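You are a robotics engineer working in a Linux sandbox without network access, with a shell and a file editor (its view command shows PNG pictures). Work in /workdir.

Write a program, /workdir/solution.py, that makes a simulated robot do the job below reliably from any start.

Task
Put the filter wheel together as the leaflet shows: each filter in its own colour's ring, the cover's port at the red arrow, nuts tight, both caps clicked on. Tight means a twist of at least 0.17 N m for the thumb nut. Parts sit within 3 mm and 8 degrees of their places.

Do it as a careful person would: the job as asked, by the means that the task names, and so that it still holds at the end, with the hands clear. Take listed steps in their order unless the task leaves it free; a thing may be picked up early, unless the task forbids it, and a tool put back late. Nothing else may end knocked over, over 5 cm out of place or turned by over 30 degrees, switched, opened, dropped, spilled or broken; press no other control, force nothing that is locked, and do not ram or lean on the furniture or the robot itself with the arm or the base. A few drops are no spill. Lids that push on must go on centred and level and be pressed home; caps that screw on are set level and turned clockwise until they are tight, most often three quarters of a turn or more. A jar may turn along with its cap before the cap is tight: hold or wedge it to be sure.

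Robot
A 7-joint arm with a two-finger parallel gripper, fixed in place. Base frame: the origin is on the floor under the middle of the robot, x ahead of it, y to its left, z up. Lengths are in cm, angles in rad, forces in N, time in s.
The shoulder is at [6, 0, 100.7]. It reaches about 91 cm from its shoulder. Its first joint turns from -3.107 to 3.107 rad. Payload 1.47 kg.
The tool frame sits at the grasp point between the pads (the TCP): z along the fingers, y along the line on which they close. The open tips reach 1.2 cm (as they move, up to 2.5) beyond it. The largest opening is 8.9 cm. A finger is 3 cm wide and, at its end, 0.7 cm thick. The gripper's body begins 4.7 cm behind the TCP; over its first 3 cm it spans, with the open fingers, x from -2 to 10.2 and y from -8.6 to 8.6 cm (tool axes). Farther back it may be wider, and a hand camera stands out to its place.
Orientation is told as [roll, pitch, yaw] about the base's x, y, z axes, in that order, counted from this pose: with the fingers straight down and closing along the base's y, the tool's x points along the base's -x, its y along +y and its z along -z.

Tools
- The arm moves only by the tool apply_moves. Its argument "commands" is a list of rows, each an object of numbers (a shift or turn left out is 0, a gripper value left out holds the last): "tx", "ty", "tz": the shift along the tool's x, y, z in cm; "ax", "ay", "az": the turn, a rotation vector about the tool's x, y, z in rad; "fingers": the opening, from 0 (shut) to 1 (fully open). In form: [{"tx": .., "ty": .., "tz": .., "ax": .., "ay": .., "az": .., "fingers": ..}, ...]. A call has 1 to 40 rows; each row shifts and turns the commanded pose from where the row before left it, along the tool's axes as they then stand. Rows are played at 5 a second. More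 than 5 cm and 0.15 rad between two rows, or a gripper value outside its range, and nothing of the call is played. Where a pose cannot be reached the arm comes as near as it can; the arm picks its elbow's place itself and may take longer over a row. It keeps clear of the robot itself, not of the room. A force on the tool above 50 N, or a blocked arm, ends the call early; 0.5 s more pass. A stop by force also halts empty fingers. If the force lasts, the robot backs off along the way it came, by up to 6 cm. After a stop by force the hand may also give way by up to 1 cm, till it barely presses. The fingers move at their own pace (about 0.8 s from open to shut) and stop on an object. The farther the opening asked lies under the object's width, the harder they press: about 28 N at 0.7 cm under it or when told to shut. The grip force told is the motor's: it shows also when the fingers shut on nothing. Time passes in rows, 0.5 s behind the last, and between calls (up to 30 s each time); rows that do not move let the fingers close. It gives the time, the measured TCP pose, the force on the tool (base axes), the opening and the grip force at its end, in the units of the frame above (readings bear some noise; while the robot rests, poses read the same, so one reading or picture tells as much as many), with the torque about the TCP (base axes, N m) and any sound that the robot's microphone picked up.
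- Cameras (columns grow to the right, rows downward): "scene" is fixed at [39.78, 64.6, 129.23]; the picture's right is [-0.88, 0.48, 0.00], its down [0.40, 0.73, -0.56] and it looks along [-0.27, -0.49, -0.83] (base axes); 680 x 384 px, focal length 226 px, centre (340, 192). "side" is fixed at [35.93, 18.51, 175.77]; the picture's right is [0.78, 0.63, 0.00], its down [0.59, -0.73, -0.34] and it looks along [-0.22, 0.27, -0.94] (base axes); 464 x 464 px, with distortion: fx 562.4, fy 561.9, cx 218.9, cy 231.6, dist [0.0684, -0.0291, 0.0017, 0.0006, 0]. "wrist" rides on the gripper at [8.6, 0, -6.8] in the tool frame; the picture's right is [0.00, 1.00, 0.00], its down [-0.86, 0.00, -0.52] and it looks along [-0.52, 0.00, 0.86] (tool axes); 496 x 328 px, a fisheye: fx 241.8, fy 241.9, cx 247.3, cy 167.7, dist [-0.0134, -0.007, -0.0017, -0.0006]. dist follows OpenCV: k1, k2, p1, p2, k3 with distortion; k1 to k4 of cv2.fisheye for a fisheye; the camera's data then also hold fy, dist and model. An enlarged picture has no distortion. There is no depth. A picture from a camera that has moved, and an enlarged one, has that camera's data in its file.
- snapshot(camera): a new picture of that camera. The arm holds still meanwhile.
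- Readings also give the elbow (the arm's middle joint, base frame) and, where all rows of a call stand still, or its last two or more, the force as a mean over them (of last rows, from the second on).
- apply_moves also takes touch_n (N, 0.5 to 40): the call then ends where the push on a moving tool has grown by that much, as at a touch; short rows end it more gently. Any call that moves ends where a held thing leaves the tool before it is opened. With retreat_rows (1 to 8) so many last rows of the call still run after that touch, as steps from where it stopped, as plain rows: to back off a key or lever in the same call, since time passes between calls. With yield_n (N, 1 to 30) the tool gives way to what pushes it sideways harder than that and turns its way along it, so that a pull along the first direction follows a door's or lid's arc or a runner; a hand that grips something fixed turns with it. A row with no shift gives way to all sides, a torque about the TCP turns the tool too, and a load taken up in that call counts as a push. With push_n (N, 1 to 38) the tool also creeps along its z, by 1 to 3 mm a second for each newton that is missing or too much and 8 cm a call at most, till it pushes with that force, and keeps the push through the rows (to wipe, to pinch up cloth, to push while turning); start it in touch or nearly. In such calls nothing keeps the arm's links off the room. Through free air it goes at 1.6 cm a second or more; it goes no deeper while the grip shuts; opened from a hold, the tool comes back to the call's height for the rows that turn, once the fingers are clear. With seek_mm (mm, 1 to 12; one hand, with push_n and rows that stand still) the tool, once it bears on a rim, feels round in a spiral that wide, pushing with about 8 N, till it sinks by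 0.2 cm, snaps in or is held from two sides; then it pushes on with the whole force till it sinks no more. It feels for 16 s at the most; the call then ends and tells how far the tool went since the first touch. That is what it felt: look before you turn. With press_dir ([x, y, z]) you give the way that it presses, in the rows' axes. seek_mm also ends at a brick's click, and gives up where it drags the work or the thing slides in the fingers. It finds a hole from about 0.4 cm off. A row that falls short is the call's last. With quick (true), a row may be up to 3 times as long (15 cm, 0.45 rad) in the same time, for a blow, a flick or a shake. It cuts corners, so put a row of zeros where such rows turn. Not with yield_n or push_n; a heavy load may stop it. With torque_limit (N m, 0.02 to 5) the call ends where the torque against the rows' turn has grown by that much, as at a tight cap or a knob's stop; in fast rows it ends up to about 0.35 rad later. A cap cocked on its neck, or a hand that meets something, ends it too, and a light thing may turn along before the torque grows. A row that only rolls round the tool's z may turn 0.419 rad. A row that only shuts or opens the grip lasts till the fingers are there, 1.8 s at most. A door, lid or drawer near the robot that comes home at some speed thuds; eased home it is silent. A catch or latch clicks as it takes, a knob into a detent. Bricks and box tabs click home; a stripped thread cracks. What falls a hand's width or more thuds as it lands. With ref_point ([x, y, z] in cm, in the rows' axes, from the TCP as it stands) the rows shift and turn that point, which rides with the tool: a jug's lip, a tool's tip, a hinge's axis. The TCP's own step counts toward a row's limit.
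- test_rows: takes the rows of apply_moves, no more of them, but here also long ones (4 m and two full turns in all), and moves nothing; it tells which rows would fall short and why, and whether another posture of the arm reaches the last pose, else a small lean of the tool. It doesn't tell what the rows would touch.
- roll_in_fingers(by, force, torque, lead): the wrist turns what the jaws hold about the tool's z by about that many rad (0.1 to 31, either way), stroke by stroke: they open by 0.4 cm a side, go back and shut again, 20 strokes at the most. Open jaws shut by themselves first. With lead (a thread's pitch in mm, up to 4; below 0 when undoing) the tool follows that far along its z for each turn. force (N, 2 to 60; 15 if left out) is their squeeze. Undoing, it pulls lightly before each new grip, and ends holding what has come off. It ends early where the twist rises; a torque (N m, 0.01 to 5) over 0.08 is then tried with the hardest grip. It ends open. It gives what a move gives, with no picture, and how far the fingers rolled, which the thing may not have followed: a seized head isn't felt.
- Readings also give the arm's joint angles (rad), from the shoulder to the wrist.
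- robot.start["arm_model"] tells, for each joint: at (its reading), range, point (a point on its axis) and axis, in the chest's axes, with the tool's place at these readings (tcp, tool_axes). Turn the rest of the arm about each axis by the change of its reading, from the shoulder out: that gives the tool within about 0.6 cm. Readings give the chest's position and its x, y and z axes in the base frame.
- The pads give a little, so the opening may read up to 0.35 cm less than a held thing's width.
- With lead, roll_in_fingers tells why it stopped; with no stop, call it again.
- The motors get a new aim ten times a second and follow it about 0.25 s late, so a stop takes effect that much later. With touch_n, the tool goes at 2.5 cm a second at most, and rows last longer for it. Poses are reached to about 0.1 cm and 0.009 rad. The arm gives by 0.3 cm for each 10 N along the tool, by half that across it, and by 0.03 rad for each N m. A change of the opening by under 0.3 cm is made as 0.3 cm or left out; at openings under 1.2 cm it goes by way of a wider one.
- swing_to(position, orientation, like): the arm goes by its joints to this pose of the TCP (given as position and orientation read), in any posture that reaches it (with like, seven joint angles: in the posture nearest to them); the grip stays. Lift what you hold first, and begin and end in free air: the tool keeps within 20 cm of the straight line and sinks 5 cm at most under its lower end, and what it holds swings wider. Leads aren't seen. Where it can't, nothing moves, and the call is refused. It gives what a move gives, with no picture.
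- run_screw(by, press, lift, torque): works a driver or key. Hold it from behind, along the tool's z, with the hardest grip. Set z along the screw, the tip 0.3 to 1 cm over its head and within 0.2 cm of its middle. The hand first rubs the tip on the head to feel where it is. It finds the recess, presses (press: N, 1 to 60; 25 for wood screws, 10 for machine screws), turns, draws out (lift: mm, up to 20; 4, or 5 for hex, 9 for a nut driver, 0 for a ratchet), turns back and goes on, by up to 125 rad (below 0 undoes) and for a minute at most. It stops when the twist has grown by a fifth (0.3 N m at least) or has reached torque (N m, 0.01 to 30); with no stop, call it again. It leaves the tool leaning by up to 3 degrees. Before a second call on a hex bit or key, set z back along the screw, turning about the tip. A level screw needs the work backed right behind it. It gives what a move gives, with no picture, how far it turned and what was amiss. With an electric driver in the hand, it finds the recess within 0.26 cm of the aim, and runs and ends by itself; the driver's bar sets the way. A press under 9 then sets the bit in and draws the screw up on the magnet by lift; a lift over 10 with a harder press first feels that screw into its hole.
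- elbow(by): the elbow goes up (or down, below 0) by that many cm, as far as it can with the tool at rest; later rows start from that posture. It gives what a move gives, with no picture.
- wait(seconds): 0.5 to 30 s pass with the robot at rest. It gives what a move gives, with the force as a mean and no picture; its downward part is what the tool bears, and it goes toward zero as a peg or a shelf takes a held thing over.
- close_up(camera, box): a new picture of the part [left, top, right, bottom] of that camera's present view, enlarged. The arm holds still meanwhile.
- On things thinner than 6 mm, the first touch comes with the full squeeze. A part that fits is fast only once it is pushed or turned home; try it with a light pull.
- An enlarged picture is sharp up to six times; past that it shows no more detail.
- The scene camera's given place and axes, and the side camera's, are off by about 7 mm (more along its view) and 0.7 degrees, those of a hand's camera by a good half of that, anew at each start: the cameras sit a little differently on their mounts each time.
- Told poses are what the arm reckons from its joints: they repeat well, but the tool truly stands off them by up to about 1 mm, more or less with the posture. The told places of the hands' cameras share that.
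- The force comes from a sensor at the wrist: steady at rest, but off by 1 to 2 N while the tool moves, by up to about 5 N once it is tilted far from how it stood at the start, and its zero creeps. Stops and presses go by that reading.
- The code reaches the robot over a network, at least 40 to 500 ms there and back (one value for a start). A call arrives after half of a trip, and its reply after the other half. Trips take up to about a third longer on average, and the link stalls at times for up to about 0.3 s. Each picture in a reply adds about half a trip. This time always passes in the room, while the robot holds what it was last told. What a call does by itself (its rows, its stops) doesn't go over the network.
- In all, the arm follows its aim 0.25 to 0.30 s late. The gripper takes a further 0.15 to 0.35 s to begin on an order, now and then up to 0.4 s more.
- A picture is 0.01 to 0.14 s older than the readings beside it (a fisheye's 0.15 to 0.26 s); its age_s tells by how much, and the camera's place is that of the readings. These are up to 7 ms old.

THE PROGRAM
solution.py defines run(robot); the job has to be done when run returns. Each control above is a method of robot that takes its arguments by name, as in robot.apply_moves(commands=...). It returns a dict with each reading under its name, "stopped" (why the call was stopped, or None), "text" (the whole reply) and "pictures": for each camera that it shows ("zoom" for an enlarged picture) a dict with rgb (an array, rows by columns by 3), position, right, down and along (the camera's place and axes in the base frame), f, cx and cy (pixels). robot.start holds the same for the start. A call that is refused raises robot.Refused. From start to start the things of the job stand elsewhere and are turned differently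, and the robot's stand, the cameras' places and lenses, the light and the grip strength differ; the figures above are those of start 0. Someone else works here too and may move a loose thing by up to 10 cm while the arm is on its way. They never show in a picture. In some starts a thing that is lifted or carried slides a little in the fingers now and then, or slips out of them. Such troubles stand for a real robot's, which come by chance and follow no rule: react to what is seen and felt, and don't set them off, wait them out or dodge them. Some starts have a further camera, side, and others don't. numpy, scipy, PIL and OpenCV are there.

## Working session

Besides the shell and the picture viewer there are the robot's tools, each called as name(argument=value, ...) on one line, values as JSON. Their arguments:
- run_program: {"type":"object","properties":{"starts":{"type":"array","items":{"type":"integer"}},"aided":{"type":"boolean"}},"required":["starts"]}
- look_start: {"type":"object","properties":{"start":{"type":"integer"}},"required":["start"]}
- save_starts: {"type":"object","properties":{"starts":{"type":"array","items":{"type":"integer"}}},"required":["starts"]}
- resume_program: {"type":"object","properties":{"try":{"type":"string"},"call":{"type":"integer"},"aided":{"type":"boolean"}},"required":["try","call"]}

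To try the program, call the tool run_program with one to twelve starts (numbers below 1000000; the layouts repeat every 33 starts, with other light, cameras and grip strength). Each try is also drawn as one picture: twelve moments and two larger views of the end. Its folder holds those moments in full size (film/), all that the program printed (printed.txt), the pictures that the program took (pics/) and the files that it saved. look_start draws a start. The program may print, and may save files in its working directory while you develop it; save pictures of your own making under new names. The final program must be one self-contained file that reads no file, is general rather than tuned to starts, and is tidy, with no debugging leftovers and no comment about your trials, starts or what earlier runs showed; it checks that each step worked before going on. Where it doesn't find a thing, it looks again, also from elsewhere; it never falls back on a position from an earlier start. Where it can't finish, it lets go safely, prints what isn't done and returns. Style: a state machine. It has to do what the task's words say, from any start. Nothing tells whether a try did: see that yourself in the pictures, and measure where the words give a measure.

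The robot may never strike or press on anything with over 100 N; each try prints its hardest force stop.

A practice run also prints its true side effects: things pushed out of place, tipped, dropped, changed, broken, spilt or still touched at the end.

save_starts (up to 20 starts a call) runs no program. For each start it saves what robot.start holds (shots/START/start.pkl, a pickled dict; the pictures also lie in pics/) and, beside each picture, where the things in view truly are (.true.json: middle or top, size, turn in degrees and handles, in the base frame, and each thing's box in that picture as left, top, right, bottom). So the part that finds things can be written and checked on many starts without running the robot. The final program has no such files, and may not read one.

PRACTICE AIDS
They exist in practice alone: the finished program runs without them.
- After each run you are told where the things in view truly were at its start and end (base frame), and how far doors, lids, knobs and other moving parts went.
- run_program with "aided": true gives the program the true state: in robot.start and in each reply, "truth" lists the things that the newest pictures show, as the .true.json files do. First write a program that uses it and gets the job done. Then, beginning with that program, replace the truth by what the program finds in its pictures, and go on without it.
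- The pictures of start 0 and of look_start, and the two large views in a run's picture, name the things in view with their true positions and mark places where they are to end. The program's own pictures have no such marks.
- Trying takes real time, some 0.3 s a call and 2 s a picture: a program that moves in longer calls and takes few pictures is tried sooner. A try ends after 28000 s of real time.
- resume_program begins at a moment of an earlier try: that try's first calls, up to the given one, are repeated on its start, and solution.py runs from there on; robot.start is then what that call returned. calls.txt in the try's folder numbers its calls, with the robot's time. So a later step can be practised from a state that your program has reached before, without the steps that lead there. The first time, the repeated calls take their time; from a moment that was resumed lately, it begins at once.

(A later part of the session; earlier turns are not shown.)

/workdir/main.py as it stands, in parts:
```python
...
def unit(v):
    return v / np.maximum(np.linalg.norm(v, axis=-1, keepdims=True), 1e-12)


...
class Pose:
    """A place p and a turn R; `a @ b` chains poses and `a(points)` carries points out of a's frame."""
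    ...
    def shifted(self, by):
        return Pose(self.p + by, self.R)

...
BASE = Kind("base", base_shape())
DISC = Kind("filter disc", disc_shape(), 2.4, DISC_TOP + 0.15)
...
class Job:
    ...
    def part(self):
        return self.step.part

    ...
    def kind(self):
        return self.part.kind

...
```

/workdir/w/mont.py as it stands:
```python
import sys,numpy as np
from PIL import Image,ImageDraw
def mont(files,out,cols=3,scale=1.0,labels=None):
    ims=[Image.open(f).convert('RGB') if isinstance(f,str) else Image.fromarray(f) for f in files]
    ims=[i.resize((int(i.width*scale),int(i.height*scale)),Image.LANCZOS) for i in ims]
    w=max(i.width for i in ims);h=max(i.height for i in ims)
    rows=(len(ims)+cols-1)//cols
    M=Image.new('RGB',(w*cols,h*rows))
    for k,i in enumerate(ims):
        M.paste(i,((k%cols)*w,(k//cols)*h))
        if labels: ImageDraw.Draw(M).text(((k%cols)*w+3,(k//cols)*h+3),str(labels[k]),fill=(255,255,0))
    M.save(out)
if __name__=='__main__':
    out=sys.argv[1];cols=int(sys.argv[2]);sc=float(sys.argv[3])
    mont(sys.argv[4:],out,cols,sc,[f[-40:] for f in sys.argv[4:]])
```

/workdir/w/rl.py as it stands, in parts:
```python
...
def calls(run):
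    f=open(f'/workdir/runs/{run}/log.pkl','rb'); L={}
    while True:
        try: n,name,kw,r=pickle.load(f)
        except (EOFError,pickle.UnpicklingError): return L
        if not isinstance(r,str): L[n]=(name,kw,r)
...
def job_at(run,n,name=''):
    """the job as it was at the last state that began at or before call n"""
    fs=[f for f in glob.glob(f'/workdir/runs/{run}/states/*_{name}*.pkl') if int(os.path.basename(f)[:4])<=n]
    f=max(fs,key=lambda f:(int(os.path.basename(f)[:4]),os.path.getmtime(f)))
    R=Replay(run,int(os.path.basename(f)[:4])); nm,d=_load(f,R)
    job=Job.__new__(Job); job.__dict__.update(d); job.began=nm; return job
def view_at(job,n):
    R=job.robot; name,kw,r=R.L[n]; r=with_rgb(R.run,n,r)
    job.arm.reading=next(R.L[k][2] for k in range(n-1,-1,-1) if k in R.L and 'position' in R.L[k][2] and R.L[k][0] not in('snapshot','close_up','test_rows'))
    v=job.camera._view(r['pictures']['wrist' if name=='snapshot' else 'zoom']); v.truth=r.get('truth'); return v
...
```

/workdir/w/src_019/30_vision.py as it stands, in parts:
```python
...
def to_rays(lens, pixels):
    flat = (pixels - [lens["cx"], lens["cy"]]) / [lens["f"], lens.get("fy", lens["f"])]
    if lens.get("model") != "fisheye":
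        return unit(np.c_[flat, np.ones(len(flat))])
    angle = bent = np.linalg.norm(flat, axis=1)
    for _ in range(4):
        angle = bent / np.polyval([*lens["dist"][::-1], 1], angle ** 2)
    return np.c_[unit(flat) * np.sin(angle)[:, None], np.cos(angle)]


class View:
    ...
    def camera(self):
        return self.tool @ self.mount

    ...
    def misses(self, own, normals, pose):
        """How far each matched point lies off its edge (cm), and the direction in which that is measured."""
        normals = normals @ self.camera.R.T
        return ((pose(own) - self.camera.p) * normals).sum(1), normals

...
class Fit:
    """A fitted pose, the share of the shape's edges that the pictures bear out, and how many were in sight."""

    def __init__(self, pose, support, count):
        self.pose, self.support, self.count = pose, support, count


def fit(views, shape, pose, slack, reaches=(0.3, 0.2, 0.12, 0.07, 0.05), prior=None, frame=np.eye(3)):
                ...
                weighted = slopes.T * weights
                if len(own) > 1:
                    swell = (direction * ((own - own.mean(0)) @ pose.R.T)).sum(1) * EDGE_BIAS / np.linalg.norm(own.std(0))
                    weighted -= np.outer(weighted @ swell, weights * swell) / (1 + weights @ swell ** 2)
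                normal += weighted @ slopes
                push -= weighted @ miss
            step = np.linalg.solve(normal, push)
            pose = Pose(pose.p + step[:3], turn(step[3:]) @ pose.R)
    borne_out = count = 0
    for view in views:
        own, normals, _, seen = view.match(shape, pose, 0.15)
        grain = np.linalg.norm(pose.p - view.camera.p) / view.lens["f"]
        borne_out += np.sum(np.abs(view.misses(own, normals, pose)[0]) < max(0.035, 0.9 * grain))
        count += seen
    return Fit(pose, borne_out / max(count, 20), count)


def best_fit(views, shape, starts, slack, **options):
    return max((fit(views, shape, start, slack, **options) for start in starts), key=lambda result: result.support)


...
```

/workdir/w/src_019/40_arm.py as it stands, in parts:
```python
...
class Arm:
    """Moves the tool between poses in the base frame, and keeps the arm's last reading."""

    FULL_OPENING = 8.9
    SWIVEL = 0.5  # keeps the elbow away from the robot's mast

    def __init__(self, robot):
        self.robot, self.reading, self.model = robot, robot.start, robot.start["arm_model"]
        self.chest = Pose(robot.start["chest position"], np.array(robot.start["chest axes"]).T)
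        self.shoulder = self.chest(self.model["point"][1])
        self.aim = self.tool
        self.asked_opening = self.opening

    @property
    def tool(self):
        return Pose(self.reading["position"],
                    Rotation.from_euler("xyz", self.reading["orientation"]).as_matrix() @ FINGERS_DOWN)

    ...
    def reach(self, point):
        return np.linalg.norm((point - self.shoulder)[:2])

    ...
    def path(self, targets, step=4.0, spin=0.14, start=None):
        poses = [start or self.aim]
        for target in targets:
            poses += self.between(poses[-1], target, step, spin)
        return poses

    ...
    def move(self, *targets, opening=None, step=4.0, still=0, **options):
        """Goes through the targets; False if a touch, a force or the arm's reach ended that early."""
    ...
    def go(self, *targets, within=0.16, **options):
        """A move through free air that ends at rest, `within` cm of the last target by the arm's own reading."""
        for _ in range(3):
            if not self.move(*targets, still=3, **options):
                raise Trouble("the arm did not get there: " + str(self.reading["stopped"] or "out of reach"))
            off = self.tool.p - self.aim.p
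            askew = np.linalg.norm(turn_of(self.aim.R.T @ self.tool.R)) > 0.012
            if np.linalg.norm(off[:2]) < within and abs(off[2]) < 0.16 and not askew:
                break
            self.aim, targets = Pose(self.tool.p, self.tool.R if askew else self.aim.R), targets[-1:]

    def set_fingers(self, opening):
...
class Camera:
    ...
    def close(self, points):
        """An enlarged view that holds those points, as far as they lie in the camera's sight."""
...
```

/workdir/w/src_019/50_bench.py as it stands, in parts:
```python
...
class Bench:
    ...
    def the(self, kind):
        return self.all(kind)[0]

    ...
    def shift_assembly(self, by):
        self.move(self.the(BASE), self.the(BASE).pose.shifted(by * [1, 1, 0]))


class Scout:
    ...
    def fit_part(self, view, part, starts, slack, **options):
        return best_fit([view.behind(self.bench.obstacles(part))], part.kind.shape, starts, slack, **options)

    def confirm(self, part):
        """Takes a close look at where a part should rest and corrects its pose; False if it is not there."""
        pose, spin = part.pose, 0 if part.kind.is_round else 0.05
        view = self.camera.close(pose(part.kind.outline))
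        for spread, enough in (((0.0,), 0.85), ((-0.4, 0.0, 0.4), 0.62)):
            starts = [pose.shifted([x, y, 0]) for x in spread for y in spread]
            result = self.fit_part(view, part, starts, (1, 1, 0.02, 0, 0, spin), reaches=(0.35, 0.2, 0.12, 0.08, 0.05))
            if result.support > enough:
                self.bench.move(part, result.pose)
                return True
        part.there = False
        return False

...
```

```bash
cd /workdir; cat src/60_job*
```

```text
# ----------------------------------------------------------------------- job

class Step:
    """One part and its seat.

    `seat` is the part's final pose in the frame of `host`. The part meets it `mouth` cm higher, and goes in
    freely until it is `rest` cm short of it.
    """

    def __init__(self, name, part, host, seat, mouth, rest=0.0):
        self.name, self.part, self.host, self.seat, self.mouth, self.rest = name, part, host, seat, mouth, rest


class State(enum.Enum):
    SURVEY = enum.auto()
    READ_DISC = enum.auto()
    READ_BASE = enum.auto()
    APPROACH = enum.auto()
    GRASP = enum.auto()
    BRING_NEARER = enum.auto()
    CARRY = enum.auto()
    ALIGN = enum.auto()
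    INSERT = enum.auto()
    PRESS = enum.auto()
    TAMP = enum.auto()
    START_NUT = enum.auto()
    TIGHTEN = enum.auto()
    CHECK = enum.auto()
    FINISH_STEP = enum.auto()
    RECOVER = enum.auto()
    SEARCH = enum.auto()
    RETIRE = enum.auto()
    DONE = enum.auto()


def yellowness(colours):
    return tint(colours) @ [0.5, 0.87]


class Job:
    """The state machine. Each state is the method of its name, which returns the next state or raises Trouble."""

    ATTEMPTS = 10  # troubles in one step before giving up
    TOUCH = 5.0  # N
    UPRIGHT_REACH = 69.5  # from the shoulder, with the fingers straight down
    GIVE = 0.015  # cm for each N across the tool
    NUT_PITCH = 0.1
    NUT_TWISTS = (0.25, 0.215, 0.185)  # N m; the lower ones are for a grip that slips at the higher

    def __init__(self, robot):
        self.robot, self.arm, self.bench = robot, Arm(robot), Bench()
        self.camera = Camera(self.arm)
        self.scout = Scout(self.arm, self.camera, self.bench)
        self.state, self.steps, self.ring_colours = State.SURVEY, None, None
        self.hold = None  # the held part's pose in the tool's frame
        self.take_yaw = self.take_lean = self.place_yaw = 0.0
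        self.troubles = self.misses = 0
        self.tamped = self.base_in_doubt = False

    def run(self):
        while self.state is not State.DONE:
            try:
                self.state = getattr(self, self.state.name.lower())()
            except (Trouble, self.robot.Refused) as trouble:
                self.troubles += 1
                print(f"{self.step.name if self.steps else 'looking round'}: {trouble}")
                if self.state is State.RETIRE:
                    break
                self.state = State.RECOVER if self.troubles < self.ATTEMPTS else State.RETIRE
        left = ["all of it"] if self.steps is None else [step.name for step in self.steps]
        print("Not done: " + ", ".join(left) if left else "The filter wheel is put together.")

    @property
    def step(self):
        return self.steps[0]

    @property
    def part(self):
        return self.step.part

    @property
    def kind(self):
        return self.part.kind

    @property
    def seat(self):
        return upright(self.step.host.pose(self.step.seat.p), self.step.host.pose.yaw + self.step.seat.yaw)

    # ---- getting to know the kit

    def survey(self):
        arm = self.arm
        self.scout.take_posture()
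        for yaw in (0.0, 1.0, -1.0):
            arm.go(hand_down(arm.aim.p, hand_yaw(arm.aim) + yaw), opening=4.4)
            if calibrate_on_fingers(self.camera.close(arm.tool(finger_edges(arm.opening).points)), arm.opening):
                break
        if not self.scout.survey():
            print("Not found: " + ", ".join(kind.name for kind in KIT if self.bench.lacks(kind)))
            return State.RETIRE
        return State.READ_DISC

    def visit(self, part, height, yaws=(0.0, 1.0, -1.0)):
        """Stands over a part and confirms it there, seeking it first if it has moved."""
        for _ in range(3):
            self.scout.hover(part.pose.p, height, yaws)
            if self.scout.confirm(part):
                return
            if not self.scout.seek_near(part.pose.p):
                break
        raise Trouble(f"the {part.kind.name} is not to be found")

    def read_disc(self):
        """Turns the hand over the disc: that calibrates the camera and shows the pin hole and the rings' colours."""
        disc, views = self.bench.the(DISC), []
        self.visit(disc, 0.0)
        middle = hand_yaw(self.arm.aim)
        for yaw in (-1.7, 0.0, 1.7):
            self.scout.travel(hand_down(disc.pose.p, middle + yaw))
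            views.append(self.camera.close(disc.pose(DISC.outline)).behind(self.bench.obstacles(disc)))
        if fit(views[-1:], DISC.shape, disc.pose, (1, 1, 1, 0, 0, 0.1), (0.5, 0.35, 0.2, 0.1)).support < 0.6:
            raise Trouble("the disc is not where it was")
        result = calibrate_on_part(views, DISC.shape, disc.pose)
        if result.support < 0.7:
            raise Trouble("the views of the disc do not agree")
        self.bench.height = result.pose.p[2]
        disc.pose = self.turn_to_pin_hole(views, upright(result.pose.p, result.pose.yaw))
        for part in self.bench.parts:
            part.pose = part.pose.at_height(self.bench.height)
        paint = 1.73 * heading(np.linspace(0, 2 * np.pi, 40)) + DISC_TOP * UP
        self.ring_colours = [own_tint(np.concatenate([view.colours(disc.pose(paint + centre)) for view in views]))
                             for centre in RING_RADIUS * heading(RING_ANGLES)]
        return State.READ_BASE

    @staticmethod
    def turn_to_pin_hole(views, pose):
        """Of the six poses that fit the disc's rings, the one that fits the brass ring too."""
        brass = 0.38 * heading(np.linspace(0, 2 * np.pi, 24)) + [PIN_RADIUS, 0, DISC_TOP]
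        views = [view.behind([(Shape(DISC.shape.solids[1]), pose)]) for view in views]
        poses = [pose @ upright((0, 0, 0), angle) for angle in SIXTHS]
        scores = [yellowness(np.concatenate([view.colours(pose(brass)) for view in views])).sum() / (24 * len(views)) for pose in poses]
        if max(scores) < np.median(scores) + 0.1:
            raise Trouble("the disc's brass ring does not show")
        return poses[int(np.argmax(scores))]

    def read_base(self):
        """Finds the red arrow and the drive pin, and lays down the steps in the leaflet's order."""
        bench, base = self.bench, self.bench.the(BASE)
        arrow = np.array([(x, y, BASE_TOP) for x in (-0.15, 0, 0.15) for y in (-7.5, -7.3, -7.1)])
        pins = PIN_RADIUS * heading(SIXTHS) + (PLATE_TOP + np.linspace(0.2, 1.0, 5))[:, None, None] * UP
        arrow_scores = pin_scores = 0
        for yaw in (0.8, -0.8):
            self.visit(base, 19.0, (yaw, -yaw, 0.0))
            view = self.camera.close(base.pose(BASE.outline))
            arrow_scores += np.array([tint(view.colours(base.pose(arrow * [1, side, 1])))[:, 0].sum() for side in (1, -1)])
            view = self.camera.close(base.pose(1.5 * DUST_CAP.outline + PLATE_TOP * UP))
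            pin_scores += yellowness(view.sample(view.pixels(base.pose(pins)))).mean(0)
        if pin_scores.max() < np.median(pin_scores) + 0.15 or abs(arrow_scores[0] - arrow_scores[1]) < 0.5:
            raise Trouble("the base's drive pin or red arrow does not show")
        pin = SIXTHS[pin_scores.argmax()]
        if arrow_scores[1] > arrow_scores[0]:
            base.pose, pin = base.pose @ upright((0, 0, 0), np.pi), pin + np.pi

        disc, cover, filters = bench.the(DISC), bench.the(COVER), bench.all(FILTER)
        _, order = linear_sum_assignment([[np.linalg.norm(part.colour - ring) for part in filters] for ring in self.ring_colours])
        self.steps = [Step("disc onto the shaft", disc, base, upright(PLATE_TOP * UP, pin), SHAFT_TOP - PLATE_TOP),
                      Step("shaft cap", bench.the(SHAFT_CAP), disc, Pose(HUB_TOP * UP), 0.94, 0.24)]
        self.steps += [Step(f"filter {number + 1}", filters[index], disc, Pose(RING_RADIUS * heading(angle) + POCKET_FLOOR * UP), 0.52, 0.05)
                       for number, (index, angle) in enumerate(zip(order, RING_ANGLES))]
        self.steps += [Step("cover", cover, base, Pose(BASE_TOP * UP), 2.1)]
        self.steps += [Step(f"thumb nut {number + 1}", nut, base, Pose((x, 0, BASE_TOP + COVER_TOP)), 0.9, 0.66)
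                       for number, (nut, x) in enumerate(zip(bench.all(NUT), (POST_X, -POST_X)))]
        self.steps += [Step("dust cap", bench.the(DUST_CAP), cover, Pose(PORT + (PORT_TOP - 0.94) * UP), 0.94, 0.14)]
        self.troubles = 0
        return State.APPROACH

    # ---- fetching a part

    def gripping(self, pose, yaw, lean=0.0):
        """The tool's pose that grips the part when that stands at `pose`; a leaning hand uses its fingers' lower corner."""
        kind, axes = self.kind, hand_down(pose.p, yaw).R @ turn([0, lean, 0])
        if not lean:
            return Pose(pose(kind.grip) + tip_depth(kind.width) * UP, axes)
        grip = 0.2 * UP if kind.is_round else kind.grip
        return Pose(pose(grip) + 0.5 * np.sin(lean) * UP, axes) @ Pose((1.0, 0, -tip_depth(kind.width)))

    def yaw_costs(self, pose, yaws, opening, lean=0.0):
        """How awkward each yaw of the hand is with the part at `pose`: close to other things, or to the wrist's limit."""
        outline, middle = hand_outline(opening), self.arm.roll_free_yaw(pose.p)
        points = np.array([self.gripping(pose, yaw, lean).raised(0.6)(outline) for yaw in yaws])
        room = self.bench.clearance(points, self.part).min(1)
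        return 12 * np.maximum(0.7 - room, 0) ** 2 + np.maximum(np.abs(wrap(yaws - middle)) - 1.3, 0) ** 2

    def upright_grips(self):
        """Ways to take the part and to seat it, the best first: yaw and lean for taking, and yaw for seating."""
        kind, pose, seat = self.kind, self.part.pose, self.seat
        turns = np.radians(np.arange(0, 360, 10))
        take_yaws, place_yaws = pose.yaw + turns, seat.yaw + turns
        take, place = self.yaw_costs(pose, take_yaws, kind.width + 1.2), self.yaw_costs(seat, place_yaws, kind.width + 0.7)
        if kind is NUT:
            place = 2 * wrap(place_yaws - self.arm.roll_free_yaw(seat.p) - 2.0) ** 2  # leaves room to start the nut
        if kind is COVER:
            take = take + 12 * np.sin(turns) ** 2  # jaws that close towards its middle keep it level
        costs = take[:, None] + place + 0.05 * np.abs(wrap(take_yaws[:, None] - place_yaws))
        if not kind.is_round:
            costs = costs + 1e3 * (1 - np.eye(len(turns)))
        for _ in range(5):
            i, j = np.unravel_index(costs.argmin(), costs.shape)
            yield take_yaws[i], 0.0, place_yaws[j]
            costs = costs + 3 * (np.abs(wrap(turns - turns[i])) < 0.5)[:, None] + 3 * (np.abs(wrap(turns - turns[j])) < 0.5)

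    def leaning_grips(self):
        """Ways to take a far part with the hand leaning outwards, the least lean first."""
        pose, turns = self.part.pose, np.radians(np.arange(-40, 41, 10))
        yaws = self.arm.bearing(pose.p) - np.pi + turns
        for lean in (0.2, 0.35, 0.5, 0.65, 0.8):
            yield yaws[np.argmin(self.yaw_costs(pose, yaws, self.kind.width + 1.2, lean) + 2 * turns ** 2)], lean, None

    def plan(self):
        """Chooses a grip from which the arm can go on to the seat, or failing that bring the part nearer."""
        arm, route, pose = self.arm, self.scout.route, self.part.pose
        far = arm.reach(pose(self.kind.grip)) > self.UPRIGHT_REACH
        for attempt in range(2):
            for self.take_yaw, self.take_lean, self.place_yaw in self.leaning_grips() if far else self.upright_grips():
                grip = self.gripping(pose, self.take_yaw, self.take_lean)
                onward = [grip.shifted(1.5 * heading(arm.bearing(grip.p)))]
                if not far:
                    goal = self.gripping(self.seat, self.place_yaw)
                    onward = [*route(goal, (grip.inv @ pose)(self.kind.outline), grip), goal]
                if arm.can_reach(*route(grip), grip, *onward):
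                    return grip
            if not attempt:
                self.scout.take_posture()
        raise Trouble("no way to reach both the part and its seat")

    def approach(self):
        if not self.part.there:
            return State.SEARCH
        self.scout.travel(self.plan(), opening=self.kind.width + 1.2)
        if not self.scout.confirm(self.part):
            raise Trouble("the part is not where it was")
        return State.GRASP

    def holding(self):
        return self.arm.reading["grasp_force"] > 5 and -0.35 < self.arm.opening - self.kind.width < 0.25

    def check_hold(self):
        if not self.holding():
            self.hold, self.part.pose = None, self.part.pose.shifted((self.arm.tool.p - self.part.pose.p) * [1, 1, 0])
            raise Trouble("the part has slipped out of the fingers")

    def grasp(self):
        """Lowers the fingers round the part, looks once more, shuts them, and lifts it a little."""
        arm, part = self.arm, self.part
        grip = self.gripping(part.pose, self.take_yaw, self.take_lean)
        if arm.move(grip.at_height(arm.aim.p[2]), grip.raised(1.0), touch_n=self.TOUCH, step=0.5):
            arm.move(grip, touch_n=self.TOUCH, step=0.25, still=3)
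        if arm.tool.p[2] > grip.p[2] + 0.2:
            raise Trouble("the fingers met something on the way down")
        if not self.scout.confirm(part):
            raise Trouble("the part is not where it was")
        off = (self.gripping(part.pose, self.take_yaw, self.take_lean).p - arm.tool.p) * [1, 1, 0]
        if np.linalg.norm(off) > 0.12:
            arm.go(arm.aim.shifted(off), touch_n=self.TOUCH)
        arm.set_fingers(self.kind.width - 1.0)
        if not self.holding():
            raise Trouble("the fingers did not close on the part")
        self.hold = arm.tool.inv @ part.pose
        self.hold.p[1] -= self.hold(self.kind.grip)[1]
        part.there, self.misses, self.tamped = False, 0, False
        lifted = arm.move(arm.aim.raised(1.0), touch_n=self.TOUCH + 2, step=0.25)
        self.check_hold()
        if not lifted and np.linalg.norm(self.seat.inv(part.pose.p)[:2]) < 0.4:
            self.let_go(part.pose)  # it is fast on its seat already
            return State.TIGHTEN if self.kind is NUT else State.TAMP if self.kind.is_round else State.CHECK
        return State.BRING_NEARER if self.take_lean else State.CARRY

    def let_go(self, pose):
        self.arm.set_fingers(self.kind.width + 0.7)
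        self.bench.move(self.part, pose)
        self.hold = None

    def set_down(self, route):
        """Sets the held part on the nearest free spot within easy reach."""
        arm, bench = self.arm, self.bench
        outline = np.r_[hand_outline(self.kind.width + 1.2), self.hold(self.kind.outline)]
        if self.take_lean:
            outline = np.r_[outline, Box((-13, -5, -30), (0, 5, -19)).outline()]  # the wrist hangs low
        start = upright(np.r_[self.part.pose.p[:2], bench.height], (arm.aim @ self.hold).yaw)
        poses = [start.shifted(share * (spot - start.p) * [1, 1, 0]) for spot in bench.spots for share in np.linspace(0, 1, 12)]

        def cost(pose):
            cramped = max(0, 2.0 - bench.clearance((pose @ self.hold.inv)(outline)).min())
            far = max(0, arm.reach(pose(self.kind.grip)) - (self.UPRIGHT_REACH - 3))
            return np.linalg.norm(pose.p - start.p) + 30 * (cramped + far)

        pose = min(poses, key=cost)
        goal = pose @ self.hold.inv
        arm.move(*route(goal, self.hold(self.kind.outline)), step=2.0)
        self.check_hold()
        arm.move(goal.at_height(arm.aim.p[2]), goal.raised(-1.2), touch_n=self.TOUCH - 1, step=0.3)
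        self.check_hold()
        self.let_go(pose)

    def bring_nearer(self):
        self.set_down(self.scout.low_route)
        return State.APPROACH

    def carry(self):
        route = self.scout.low_route(self.seating(self.step.mouth + 2.5), self.hold(self.kind.outline))
        arrived = self.arm.move(*route, step=2.1, still=3)
        self.check_hold()
        if not arrived:
            raise Trouble("the way to the seat was cut short")
        return State.ALIGN

    # ---- seating it

    def seating(self, lift):
        """The tool's pose that holds the part upright, `lift` cm above its seat."""
        seat = self.seat
        if self.kind.is_round:
            seat = upright(seat.p, (hand_down(seat.p, self.place_yaw) @ self.hold).yaw)
        return seat.raised(lift) @ self.hold.inv

    def lift_of_part(self):
        """How far the held part is above its final place."""
        return self.seat.inv((self.arm.tool @ self.hold).p)[2]

    def measure_hold(self, view):
        """Finds how the part sits in the fingers, where it may have slid or turned."""
        kind, tool, free = self.kind, view.tool, not self.kind.is_round
        result = fit([view], kind.shape, tool @ self.hold, (0.03, 0.02, 0.08, 0.004, 0.004, 0.01 * free), (0.12, 0.08, 0.05), frame=tool.R)
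        if result.support < 0.85:
            middle = Pose(self.hold(kind.grip))
            slides = itertools.product((-0.6, -0.3, 0, 0.3, 0.6), (-0.6, -0.3, 0, 0.3, 0.6, 0.9), (-0.1, 0, 0.1) if free else (0,))
            starts = [tool @ middle @ Pose((x, 0, z), turn(yaw * UP)) @ middle.inv @ self.hold for x, z, yaw in slides]
            slid = best_fit([view], kind.shape, starts, (0.3, 0.03 + 0.4 * free, 0.3, 0.004 + 0.02 * free, 0.05, 0.05 * free),
                            reaches=(0.25, 0.15, 0.08, 0.05), frame=tool.R)
            result = slid if slid.support > result.support + 0.08 else result
        if result.support < 0.55:
            raise Trouble("it cannot be seen how the part sits in the fingers")
        self.hold = tool.inv @ result.pose

    def measure_seat(self, view):
        """Corrects the place of the assembly by what shows of it round the seat."""
        bench, base = self.bench, self.bench.the(BASE)
        view = view.behind([(self.kind.shape, view.tool @ self.hold)])
        mark = bench.the(COVER) if self.kind is NUT else bench.the(DISC) if self.kind is COVER else self.step.host
        slack = (0.2, 0.2, 0.02, 0, 0, 0.03 if mark.kind is DISC else 0.002)
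        result = self.scout.fit_part(view, mark, [mark.pose], slack, reaches=(0.25, 0.15, 0.08, 0.05))
        if result.count > 30 and result.support < 0.5:
            self.base_in_doubt = True
            raise Trouble("the seat is not where it was")
        if result.count > 30:
            bench.shift_assembly(result.pose.p - mark.pose.p)
            mark.pose = Pose(mark.pose.p, result.pose.R)
        if self.kind is NUT:
            starts = [base.pose.shifted([x, y, 0]) for x in (-0.1, 0, 0.1) for y in (-0.1, 0, 0.1)]
            stud = best_fit([view], stud_shape(self.step.seat.p[0]), starts, (0.05, 0.05, 0.01, 0, 0, 0), reaches=(0.1, 0.07, 0.05), prior=base.pose)
            if stud.count > 28 and stud.support > 0.6:
                bench.shift_assembly(stud.pose.p - base.pose.p)

    def align(self):
        """Looks at the part and its seat together, and again from nearer, bringing the one straight above the other."""
        for lift, within in ((self.step.mouth + 1.2, 0.16), (self.step.mouth + 0.25, 0.04)):
            around = self.seat(self.kind.outline * [1.2, 1.2, 0] + 1.5 * unit(self.kind.outline * [1, 1, 0]))
            view = self.camera.close(np.r_[(self.arm.tool @ self.hold)(self.kind.outline), around])
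            self.measure_hold(view)
            self.measure_seat(view)
            goal = self.seating(lift)
            try:
                self.arm.go(goal.at_height(max(goal.p[2], self.arm.aim.p[2])), goal, within=within, touch_n=self.TOUCH, step=0.5)
            finally:
                self.check_hold()
        return State.INSERT

    def insert(self):
        arm, step, rest = self.arm, self.step, self.step.rest
        if self.kind is FILTER:
            rest = max(rest, step.mouth - (self.hold.p[2] - tip_depth(arm.opening)))  # the fingertips meet the disc
            if rest > step.mouth - 0.15:
                raise Trouble("the filter sits too high in the fingers")
        deep_enough = rest + min(0.22, 0.6 * (step.mouth - rest))
        arm.move(self.seating(rest - 0.35), touch_n=self.TOUCH + 3 * (not self.kind.is_round), step=0.15)
        if self.holding() and self.lift_of_part() > deep_enough and (self.misses or self.kind is NUT):
            arm.note(self.robot.apply_moves(commands=[{"tz": 0.0}] * 5, push_n=8, seek_mm=3))
        self.check_hold()
        if self.lift_of_part() > deep_enough + 0.05 * self.misses:
            return self.try_again("the part does not go in")
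        if self.kind in (NUT, SHAFT_CAP, DUST_CAP):
            return State.START_NUT if self.kind is NUT else State.PRESS
        self.let_go(self.seat)
        return State.CHECK

    def try_again(self, reason):
        self.misses += 1
        self.arm.move(self.arm.aim.raised(max(0.0, self.step.mouth + 2.5 - self.lift_of_part())), step=0.5, still=3)
        self.check_hold()
        if self.misses > 2:
            raise Trouble(reason)
        return State.ALIGN

    def press(self):
        """Pushes a cap home while holding it, and listens for its click."""
        self.arm.move(self.arm.aim.raised(-1.0), touch_n=15, step=0.12)
        clicked = any(sound in str(self.arm.reading.get("heard")) for sound in ("snap", "click"))
        self.let_go(self.seat)
        return State.CHECK if clicked else State.TAMP

    def tamp(self):
        """Presses a part home from above, with the shut fingertips."""
        arm = self.arm
        top = hand_down(self.seat.p + (self.kind.height + tip_depth(0.0)) * UP, hand_yaw(arm.aim))
        arm.go(arm.aim.at_height(top.p[2] + 2.0), top.raised(2.0), step=1.0)
        arm.set_fingers(0.0)
        arm.move(top.raised(-1.3), touch_n=8 if self.kind is FILTER else 28, step=0.15)
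        arm.go(top.raised(1.0), step=1.0)
        arm.set_fingers(self.kind.width + 0.7)
        self.tamped = True
        return State.CHECK

    def start_nut(self):
        """Turns the nut onto its stud without letting go, and makes sure by a light pull that it has caught."""
        arm, ease = self.arm, -0.06 * UP
        for _ in range(3):
            start = arm.aim.shifted(ease)
            axis = Pose((start @ self.hold).p)
            arm.move(*(axis @ upright(-angle / (2 * np.pi) * self.NUT_PITCH * UP, -angle) @ axis.inv @ start
                       for angle in np.arange(0, 1.41, 0.139)), still=3)
            ease = arm.force * [1, 1, 0] * self.GIVE
        arm.move(arm.aim.shifted(ease))
        if arm.move(arm.aim.raised(0.4), touch_n=4, step=0.08):
            return self.try_again("the nut does not catch its thread")
        self.check_hold()
        self.let_go(self.seat.raised(self.step.rest))
        return State.TIGHTEN

    def tighten(self):
        """Rolls the nut down until the twist rises twice running."""
        arm, twists, stops = self.arm, list(self.NUT_TWISTS), 0
        for _ in range(10):
            arm.go(arm.aim)
            pose = self.find_on_seat(0.02)
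            lift = self.seat.inv(pose.p)[2]
            if stops == 2:
                if lift > 0.3:
                    raise Trouble("the nut jams on its way down")
                return State.FINISH_STEP
            arm.go(self.gripping(upright(pose.p), hand_yaw(arm.aim)), within=0.06)
            by = np.clip(2 * np.pi * lift / self.NUT_PITCH + 5, 7, 31)
            arm.note(self.robot.roll_in_fingers(by=float(by), force=15, torque=twists[0], lead=10 * self.NUT_PITCH))
            stops = stops + 1 if "twist" in str(arm.reading["stopped"]) else 0
            if not stops and lift < 0.14 and len(twists) > 1:
                twists.pop(0)
        raise Trouble("the nut does not get tight")

    def find_on_seat(self, lean):
        """Looks for the part on or above its seat, and gives its pose."""
        seat, kind, mouth = self.seat, self.kind, self.step.mouth
        view = self.camera.close(np.r_[seat(kind.outline), seat.raised(mouth)(kind.outline)])
        starts = [seat.raised(lift) for lift in np.arange(0, mouth + 0.1, 0.25)]
        slack = (0.06, 0.06, 0.3, lean, lean, 0 if kind.is_round else 0.05)
        result = self.scout.fit_part(view, self.part, starts, slack, reaches=(0.2, 0.12, 0.08, 0.05))
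        self.part.pose, self.part.there = (result.pose, True) if result.support > 0.6 else (seat, False)
        if not self.part.there:
            raise Trouble("the part is not on its seat")
        return result.pose

    def check(self):
        """Lifts the hand off the part and sees whether that sits in its place."""
        self.arm.go(self.arm.aim.at_height(self.gripping(self.seat, 0.0).p[2] + 3.0), step=1.0)
        off = self.seat.inv @ self.find_on_seat(0.04)
        may_tamp = self.kind.is_round and not self.tamped
        if may_tamp and (off.p[2] > 0.18 or off.tilt > 0.06):
            return State.TAMP
        if np.linalg.norm(off.p[:2]) > 0.25 or off.p[2] > 0.3 or off.tilt > 0.1 or (not self.kind.is_round and abs(off.yaw) > 0.08):
            raise Trouble("the part does not sit right")
        return State.FINISH_STEP

    def finish_step(self):
        self.part.pose = upright(self.part.pose.p, self.part.pose.yaw).at_height(self.seat.p[2])
        self.part.mounted, self.troubles = True, 0
        self.steps.pop(0)
        return State.APPROACH if self.steps else State.RETIRE

    # ---- troubles and the end

    def clear_hand(self):
        """Puts back what the hand holds, and lifts it above all the parts."""
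        if self.hold is not None and self.holding():
            self.set_down(self.scout.route)
        self.hold = None
        if self.steps and self.arm.asked_opening < self.kind.width:
            self.arm.set_fingers(self.kind.width + 1.2)
        if self.bench.height is not None:
            self.arm.go(self.arm.aim.at_height(max(self.arm.aim.p[2], self.scout.cruise_height())), step=2.0)

    def recover(self):
        self.clear_hand()
        if self.steps is None:
            return State.SURVEY
        if self.base_in_doubt:
            self.visit(self.bench.the(BASE), 19.0)
            self.base_in_doubt = False
        return State.APPROACH

    def search(self):
        part = self.part
        if not self.scout.seek_near(part.pose.p) and not part.there:
            raise Trouble("the part is not to be found")
        if part.kind is DISC:
            self.visit(part, 0.0)
            part.pose = self.turn_to_pin_hole([self.camera.close(part.pose(DISC.outline))], part.pose)
        return State.APPROACH

    def retire(self):
        self.clear_hand()
        self.arm.go(Pose(self.arm.within(self.arm.aim.p, 60.0), self.arm.aim.R).raised(6.0))
        return State.DONE


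def run(robot):
    Job(robot).run()
```

```bash
cd /workdir; cat w/tail.py; cat w/dev.sh; cat w/rl.py; cat w/tr.py; ls runs; ls runs/019_start31 | head -30
```

```text
# ======================= DEV HARNESS (not part of the final program) =======================
import pickle, time, os, sys, traceback
np.set_printoptions(precision=2, suppress=True, linewidth=200)
_STD=('time_s','position','orientation','wrist_force','torque','grip_width','grasp_force','joint angles','elbow','chest position','chest axes','mean force','stops so far')
_CONST={n:globals()[n] for n in ('BASE','DISC','COVER','FILTER','SHAFT_CAP','NUT','DUST_CAP','LEAFLET')}
_TR=[None]
def say(*a):
    if _TR[0]: print(*a,file=_TR[0],flush=True)
def _strip(r):
    if isinstance(r,dict) and r.get('pictures'):
        r=dict(r); r['pictures']={k:{**{a:b for a,b in p.items() if a!='rgb'},'shape':p['rgb'].shape} for k,p in r['pictures'].items()}
    return r
class Logged:
    def __init__(s,robot,n=0):
        s._r=robot; s.start=robot.start; s.Refused=robot.Refused; s.n=n; s.f=open('log.pkl','wb'); s.truth=None
        pickle.dump((n,'start',{},_strip(robot.start)),s.f); s.real=0
    def __getattr__(s,name):
        def call(**kw):
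            t=time.time()
            try: r=getattr(s._r,name)(**kw)
            except s.Refused as e:
                say(f'  #{s.n} {name} REFUSED {e}'); pickle.dump((s.n,name,kw,str(e)),s.f); raise
            s.n+=1; pickle.dump((s.n,name,kw,_strip(r)),s.f); s.f.flush(); s.real+=time.time()-t
            if r.get('truth'): s.truth=r['truth']
            o={k:v for k,v in kw.items() if k not in('commands','like','camera')}
            if 'position' in r and name not in('snapshot','close_up'):
                ex=[l[:110] for l in r['text'].split('\n') if l.split(':')[0] not in _STD and not l.startswith('joints allow')]
                say(f"  #{s.n} {name}[{len(kw.get('commands',[]))}] {o if name!='swing_to' and o else ''} t={r['time_s']} p={r['position']} o={r['orientation']} F={r.get('mean force',r['wrist_force'])} w={r['grip_width']}/{r['grasp_force']} j={np.array(r['joint angles'])} {ex or ''} ({time.time()-t:.0f}s)")
            else: say(f"  #{s.n} {name} {o} {r['text'][:160] if name=='test_rows' and 'would fall short' in r else ''} ({time.time()-t:.0f}s)")
            return r
        return call
class _P(pickle.Pickler):
    def persistent_id(s,o):
        if isinstance(o,Logged): return 'robot'
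        if isinstance(o,np.ndarray) and o.dtype==np.uint8 and o.ndim==3: return ('img',o.shape)
        for n,c in _CONST.items():
            if o is c: return n
    def reducer_override(s,o):
        if isinstance(o,type) and globals().get(o.__name__) is o: return (eval,(f"__import__('builtins')._DEV['{o.__name__}']",))
        return NotImplemented
def _load(path,robot):
    import builtins; builtins._DEV=globals()
    class U(pickle.Unpickler):
        def persistent_load(s,n): return robot if n=='robot' else np.zeros(n[1],np.uint8) if isinstance(n,tuple) else _CONST[n]
    return U(open(path,'rb')).load()
def _name(shape):
    return next((n for n,c in _CONST.items() if getattr(c,'shape',c) is shape),'shape')
_depth=[0]; _R=[None]
def draw(v,items,im=None):
    im=v.lens['rgb'].copy() if im is None else im
    for shape,pose in items:
        P=pose(shape.edges(pose.inv(v.camera.p))[:,0])
        if len(P):
            P=P[v.sees(P)]
            for u in v.pixels(P): cv2.circle(im,(int(u[0]*16),int(u[1]*16)),16,(255,0,255),-1,cv2.LINE_AA,4)
    return im
def _traced(f):
    def g(views,shape,*a,**k):
        _depth[0]+=1
        try: r=f(views,shape,*a,**k)
        finally: _depth[0]-=1
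        if not _depth[0] and _R[0] is not None:
            who=sys._getframe(1).f_code.co_name
            if who=='fit_part': who=sys._getframe(2).f_code.co_name
            if who=='<dictcomp>': who='identify'
            if who not in('<listcomp>','calibrate_on_part') and not(who=='identify' and r.support<.62): say(f"      {who} {_name(shape)} s={r.support:.2f} n={r.count} p={r.pose.p} yaw={np.degrees(r.pose.yaw):.1f} tilt={r.pose.tilt:.3f}")
        return r
    return g
fit=_traced(fit); best_fit=_traced(best_fit)
def _hook(cls,name):
    f=getattr(cls,name)
    def g(job,*a,**k):
        if sys._getframe(1).f_code.co_name=='run':
            R=job.robot; os.makedirs('states',exist_ok=True)
            with open(f'states/{R.n:04d}_{name}.pkl','wb') as o: _P(o).dump((name,job.__dict__))
            say(f"== {name.upper()} @{R.n} [{job.steps[0].name if job.steps else ''}] real {time.time()-_T0:.0f}s (calls {R.real:.0f}s)"+(f" hold={job.hold.p} {turn_of(job.hold.R@FINGERS_DOWN)}" if getattr(job,'hold',None) is not None else ''))
            try: return f(job,*a,**k)
            except Trouble as e: say('!! TROUBLE',e); raise
        return f(job,*a,**k)
    setattr(cls,name,g)
for _s in State:
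    if hasattr(Job,_s.name.lower()): _hook(Job,_s.name.lower())
_T0=time.time()
def run(robot):
    import glob
    _TR[0]=open('trace.txt','w'); R=_R[0]=Logged(robot,RESUME[1] if RESUME else 0)
    try:
        if RESUME:
            name,d=_load(sorted(glob.glob(f'/workdir/runs/{RESUME[0]}/states/{RESUME[1]:04d}_{RESUME[2] if len(RESUME)>2 else ""}*'))[0],R)
            job=Job.__new__(Job); job.__dict__.update(d); job.state=State[name.upper()]
        else: job=Job(R)
        job.run()
    except Exception: say(traceback.format_exc()); raise
    finally: say(f'END real {time.time()-_T0:.0f}s calls {R.n}')
#!/bin/sh
# usage: w/dev.sh ["('018_start0',123)"]
cd /workdir; cat src/*.py > main.py; { cat main.py w/tail.py; echo "RESUME=${1:-None}"; } > solution.py; cp solution.py w/devmain.py; python3 -c "import solution"
"""load a dev run: calls, views, states"""
import sys,pickle,glob,os,json; sys.path[:0]=['/workdir','/workdir/w']
import numpy as np, cv2
exec(open('/workdir/main.py').read()); exec(open('/workdir/w/tail.py').read()); RESUME=None
from mont import mont
def calls(run):
    f=open(f'/workdir/runs/{run}/log.pkl','rb'); L={}
    while True:
        try: n,name,kw,r=pickle.load(f)
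        except (EOFError,pickle.UnpicklingError): return L
        if not isinstance(r,str): L[n]=(name,kw,r)
import functools
@functools.lru_cache(None)
def picmap(run):
    ns=[n for n,(name,kw,r) in calls(run).items() if name in('snapshot','close_up')]
    fs=sorted((f for f in glob.glob(f'/workdir/runs/{run}/pics/*_[zw]*.png') if int(os.path.basename(f).split('_')[0])>0),key=lambda f:int(os.path.basename(f).split('_')[0]))
    if len(fs)!=len(ns): print('pic count',len(fs),len(ns))
    return dict(zip(ns[::-1],fs[::-1]))
def picfile(run,n): return picmap(run)[n]
def with_rgb(run,n,r):
    if r.get('pictures'):
        r=dict(r); r['pictures']={k:dict(p) for k,p in r['pictures'].items()}
        for k,p in r['pictures'].items():
            fs=[picfile(run,n)] if n in picmap(run) else glob.glob(f'/workdir/runs/{run}/pics/000_{k}.png')
            p['rgb']=cv2.imread(fs[0])[...,::-1].copy() if fs else np.zeros(p['shape'],np.uint8)
    return r
class Replay:
    class Refused(Exception): pass
    def __init__(s,run,n):
        s.run,s.L,s.n=run,calls(run),n; s.start=with_rgb(run,0,s.L[min(s.L)][2])
    def __getattr__(s,name):
        def call(**kw):
            s.n+=1; was,_,r=s.L[s.n]
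            assert was==name,(s.n,was,name)
            return with_rgb(s.run,s.n,r)
        return call
def job_at(run,n,name=''):
    """the job as it was at the last state that began at or before call n"""
    fs=[f for f in glob.glob(f'/workdir/runs/{run}/states/*_{name}*.pkl') if int(os.path.basename(f)[:4])<=n]
    f=max(fs,key=lambda f:(int(os.path.basename(f)[:4]),os.path.getmtime(f)))
    R=Replay(run,int(os.path.basename(f)[:4])); nm,d=_load(f,R)
    job=Job.__new__(Job); job.__dict__.update(d); job.began=nm; return job
def view_at(job,n):
    R=job.robot; name,kw,r=R.L[n]; r=with_rgb(R.run,n,r)
    job.arm.reading=next(R.L[k][2] for k in range(n-1,-1,-1) if k in R.L and 'position' in R.L[k][2] and R.L[k][0] not in('snapshot','close_up','test_rows'))
    v=job.camera._view(r['pictures']['wrist' if name=='snapshot' else 'zoom']); v.truth=r.get('truth'); return v
def sheet(ims,cols=3,w=420,out='/workdir/w/a.png'):
    ims=[cv2.resize(i,(w,int(w*i.shape[0]/i.shape[1])),interpolation=cv2.INTER_AREA) for i in ims]
    rows=[]
    for k in range(0,len(ims),cols):
        r=ims[k:k+cols]; h=max(i.shape[0] for i in r)
        rows.append(np.hstack([np.pad(i,((0,h-i.shape[0]),(0,0),(0,0))) for i in r]+[np.zeros((h,w,3),np.uint8)]*(cols-len(r))))
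    cv2.imwrite(out,np.vstack(rows)[...,::-1])
def pics(run,ns,**k):
    ims=[]
    for n in ns:
        im=cv2.imread(picfile(run,n))[...,::-1].copy()
        cv2.putText(im,str(n),(5,int(im.shape[1]/14)),0,im.shape[1]/450,(255,255,0),2); ims.append(im)
    sheet(ims,**k)
import sys,re
# usage: tr.py run from to [maxlen] [-j]
run,a,b=sys.argv[1],int(sys.argv[2]),int(sys.argv[3]); n=0
for l in open(f'/workdir/runs/{run}/trace.txt'):
    m=re.match(r'  #(\d+)',l)
    if m: n=int(m.group(1))
    if a<=n<=b:
        l=l.rstrip()
        if '-j' not in sys.argv: l=re.sub(r' j=\[[^\]]*\]','',l)
        if 'test_rows {}  (' in l or ('close_up' in l and '-p' not in sys.argv) or 'calibrate_on_part' in l or ('identify' in l and float(re.search(r's=([\d.]+)',l).group(1))<0.68): continue
        l=re.sub(r'stopped in row (\d+): the force on the tool changed.*',r'TOUCH@\1',l); l=re.sub(r' real .*?\)','',l)
        l=re.sub(r' \(\d+s\)$','',l).replace('apply_moves','mv').replace("'",'').replace(', ',',').replace('  ',' ')
        l=re.sub(r'o=\[-?0.00?\d?,-?0.00?\d?,','o=[',l); l=re.sub(r'\{box:.*?\}','',l)
        print(l[:230])
003_start0
004_start0
005_start0
006_start0
007_start0
008_start0
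009_start21
009_start22
009_start24
009_start26
009_start28
009_start9
010_start0
011_start0
012_start0
013_start0
014_start0
015_start0
016_start0
017_start0
018_start0
018_start1
018_start2
018_start28
019_start0
019_start2
019_start23
019_start28
019_start31
019_start8
calls.txt
film
film.png
log.pkl
pics
printed.txt
solution.py
states
trace.txt
```

View /workdir/start0/pics/000_side.png

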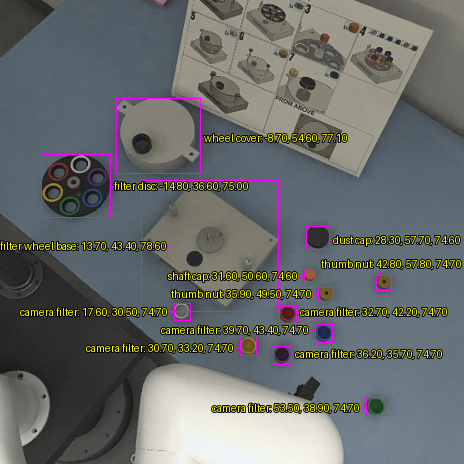

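```bash
cd /workdir; python3 - <<'EOF'
import re
def sub(f,a,b,n=1):
    s=open(f).read(); assert s.count(a)==n,(f,a,s.count(a)); open(f,'w').write(s.replace(a,b))
# --- arm
f='src/40_arm.py'
sub(f,'''    SWIVEL = 0.5  # keeps the elbow away from the robot's mast
''','''    SWIVEL = 0.5  # keeps the elbow away from the robot's mast
    SCATTER = 0.12  # cm; a miss this small is mostly chance, so only a third of it is made good
''')
sub(f,'''        for _ in range(3):
            if not self.move(*targets, still=3, **options):''','''        for _ in range(4):
            if not self.move(*targets, still=3, **options):''')
sub(f,'''            if np.linalg.norm(off[:2]) < within and abs(off[2]) < 0.16 and not askew:
                break
            self.aim, targets = Pose(self.tool.p, self.tool.R if askew else self.aim.R), targets[-1:]
''','''            chance = unit(off) * min(np.linalg.norm(off), self.SCATTER) * 2 / 3
            self.aim, targets = Pose(self.tool.p - chance, self.tool.R if askew else self.aim.R), targets[-1:]
            if np.linalg.norm(off[:2]) < within and abs(off[2]) < 0.16 and not askew:
                break
''')
# --- vision
f='src/30_vision.py'
sub(f,'''    """A fitted pose, the share of the shape's edges that the pictures bear out, and how many were in sight."""

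    def __init__(self, pose, support, count):
        self.pose, self.support, self.count = pose, support, count
''','''    """A fitted pose with its `count` edge points in sight, of which those that were matched lie off by `misses`.

    `support` is the share of them that the pictures bear out; `score` also weighs how closely they do.
    """

    def __init__(self, pose, misses, count):
        self.pose, self.count = pose, count
        self.support = np.sum(np.abs(misses) < 1) / max(count, 20)
        self.score = np.sum(np.exp(-2 * np.square(misses))) / max(count, 20)
''')
sub(f,'''    borne_out = count = 0
''','''    misses, count = [], 0
''')
sub(f,'''        borne_out += np.sum(np.abs(view.misses(own, normals, pose)[0]) < max(0.035, 0.9 * grain))
        count += seen
    return Fit(pose, borne_out / max(count, 20), count)''','''        misses.extend(view.misses(own, normals, pose)[0] / max(0.035, 0.9 * grain))
        count += seen
    return Fit(pose, misses, count)''')
sub(f,'''key=lambda result: result.support)''','''key=lambda result: result.score)''')
# --- bench
f='src/50_bench.py'
sub(f,'''        self.move(self.the(BASE), self.the(BASE).pose.shifted(by * [1, 1, 0]))''','''        self.move(self.the(BASE), self.the(BASE).pose.shifted(by))''')
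sub(f,'''    def confirm(self, part):
        """Takes a close look at where a part should rest and corrects its pose; False if it is not there."""
        pose, spin = part.pose, 0 if part.kind.is_round else 0.05
        view = self.camera.close(pose(part.kind.outline))
        for spread, enough in (((0.0,), 0.85), ((-0.4, 0.0, 0.4), 0.62)):
            starts = [pose.shifted([x, y, 0]) for x in spread for y in spread]
            result = self.fit_part(view, part, starts, (1, 1, 0.02, 0, 0, spin), reaches=(0.35, 0.2, 0.12, 0.08, 0.05))
            if result.support > enough:
                self.bench.move(part, result.pose)
                return True
''','''    def confirm(self, part, near=False):
        """Takes a close look at where a part should rest and corrects its pose; False if it is not there.

        The arm's reckoning of height drifts across the bench, which only a look from `near` can mend.
        """
        pose, spin = part.pose, 0 if part.kind.is_round else 0.05
        view = self.camera.close(pose(part.kind.outline))
        ray = (view.camera.p - pose.p) / (view.camera.p - pose.p)[2]
        rises, give = (np.linspace(-0.4, 0.4, 9), 0.04) if near else ((0.0,), 0.3)
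        for spread, enough in (((0.0,), 0.85), ((-0.4, 0.0, 0.4), 0.62)):
            starts = [pose.shifted([x, y, 0] + rise * ray) for x in spread for y in spread for rise in rises]
            result = self.fit_part(view, part, starts, (1, 1, give, 0, 0, spin), reaches=(0.35, 0.2, 0.12, 0.08, 0.05))
            if result.support > enough:
                self.bench.move(part, result.pose if near else result.pose.shifted((pose.p - result.pose.p)[2] * ray))
                return True
''')
EOF
cat src/*.py > main.py
cat > w/z1.py <<'EOF'
exec(open('/workdir/w/rl.py').read())
import time
for st in (0,2,28,23,8,31):
    run=f'019_start{st}'; L=calls(run); out=[]
    for f in sorted(glob.glob(f'/workdir/runs/{run}/states/*_grasp.pkl')):
        n=int(os.path.basename(f)[:4]); job=job_at(run,n,'grasp')
        k=next((k for k in range(n+1,n+5) if L[k][0]=='close_up'),None)
        if k is None: continue
        v=view_at(job,k); part=job.part; p0=part.pose
        job.camera.close=lambda pts:v
        t=time.time(); ok=job.scout.confirm(part,near=True)
        out.append(f"{part.kind.name.split()[0][:5]}{'' if part.kind is not DISC else 'D'}@{job.arm.reach(p0.p):.0f}:{part.pose.p[2]-p0.p[2]:+.2f}" if ok else 'X')
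    print(st,f'{job.bench.height:.2f}',' '.join(out))
EOF
python3 w/z1.py
```

```text
0 74.06 filteD@42:+0.02 shaft@57:+0.01 filte@55:+0.01 filte@47:+0.01 filte@33:+0.02 filte@50:+0.01 filte@41:+0.01 filte@61:+0.01 cover@56:-0.01 thumb@58:+0.10 thumb@69:+0.10 thumb@65:+0.01 dust@62:+0.02
2 74.01 filteD@35:+0.01 shaft@46:+0.00 filte@72:-0.10 filte@66:-0.09 filte@39:+0.00 filte@50:-0.01 filte@56:-0.00 filte@37:-0.00 filte@62:-0.09 cover@63:-0.03 thumb@69:+0.11
28 74.10 filteD@39:+0.01 shaft@48:+0.01 filte@66:+0.01 filte@40:+0.01 filte@31:-0.00 filte@44:+0.02 filte@36:-0.00 filte@56:+0.01 cover@59:+0.00 thumb@51:+0.01 thumb@60:+0.10 dust@64:+0.02
23 74.11 filteD@54:+0.01 shaft@72:+0.00 shaft@66:+0.09 filte@69:+0.01 filte@54:+0.01 filte@62:+0.00 filte@64:+0.01 X filte@62:+0.00 filte@63:+0.09 cover@71:-0.02 thumb@74:+0.10 thumb@66:+0.10 thumb@83:+0.00 thumb@66:+0.10 dust@72:+0.01 dust@66:+0.08
8 74.19 filteD@49:+0.09 shaft@66:+0.29 filte@72:+0.29 filte@67:+0.22 filte@49:+0.11 filte@57:+0.19 filte@57:+0.12 filte@45:+0.02 filte@63:+0.22 cover@72:+0.18 cover@61:+0.12 thumb@65:+0.30
31 74.16 filteD@32:-0.01 shaft@56:+0.01 filte@71:+0.00 filte@79:+0.00 filte@58:+0.01 filte@64:+0.01 filte@61:+0.01 filte@67:+0.01 filte@50:+0.00 filte@70:+0.01 filte@66:+0.01 cover@53:-0.01 cover@49:+0.01 thumb@71:+0.10 thumb@66:+0.10 thumb@81:+0.00 thumb@65:+0.01
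```

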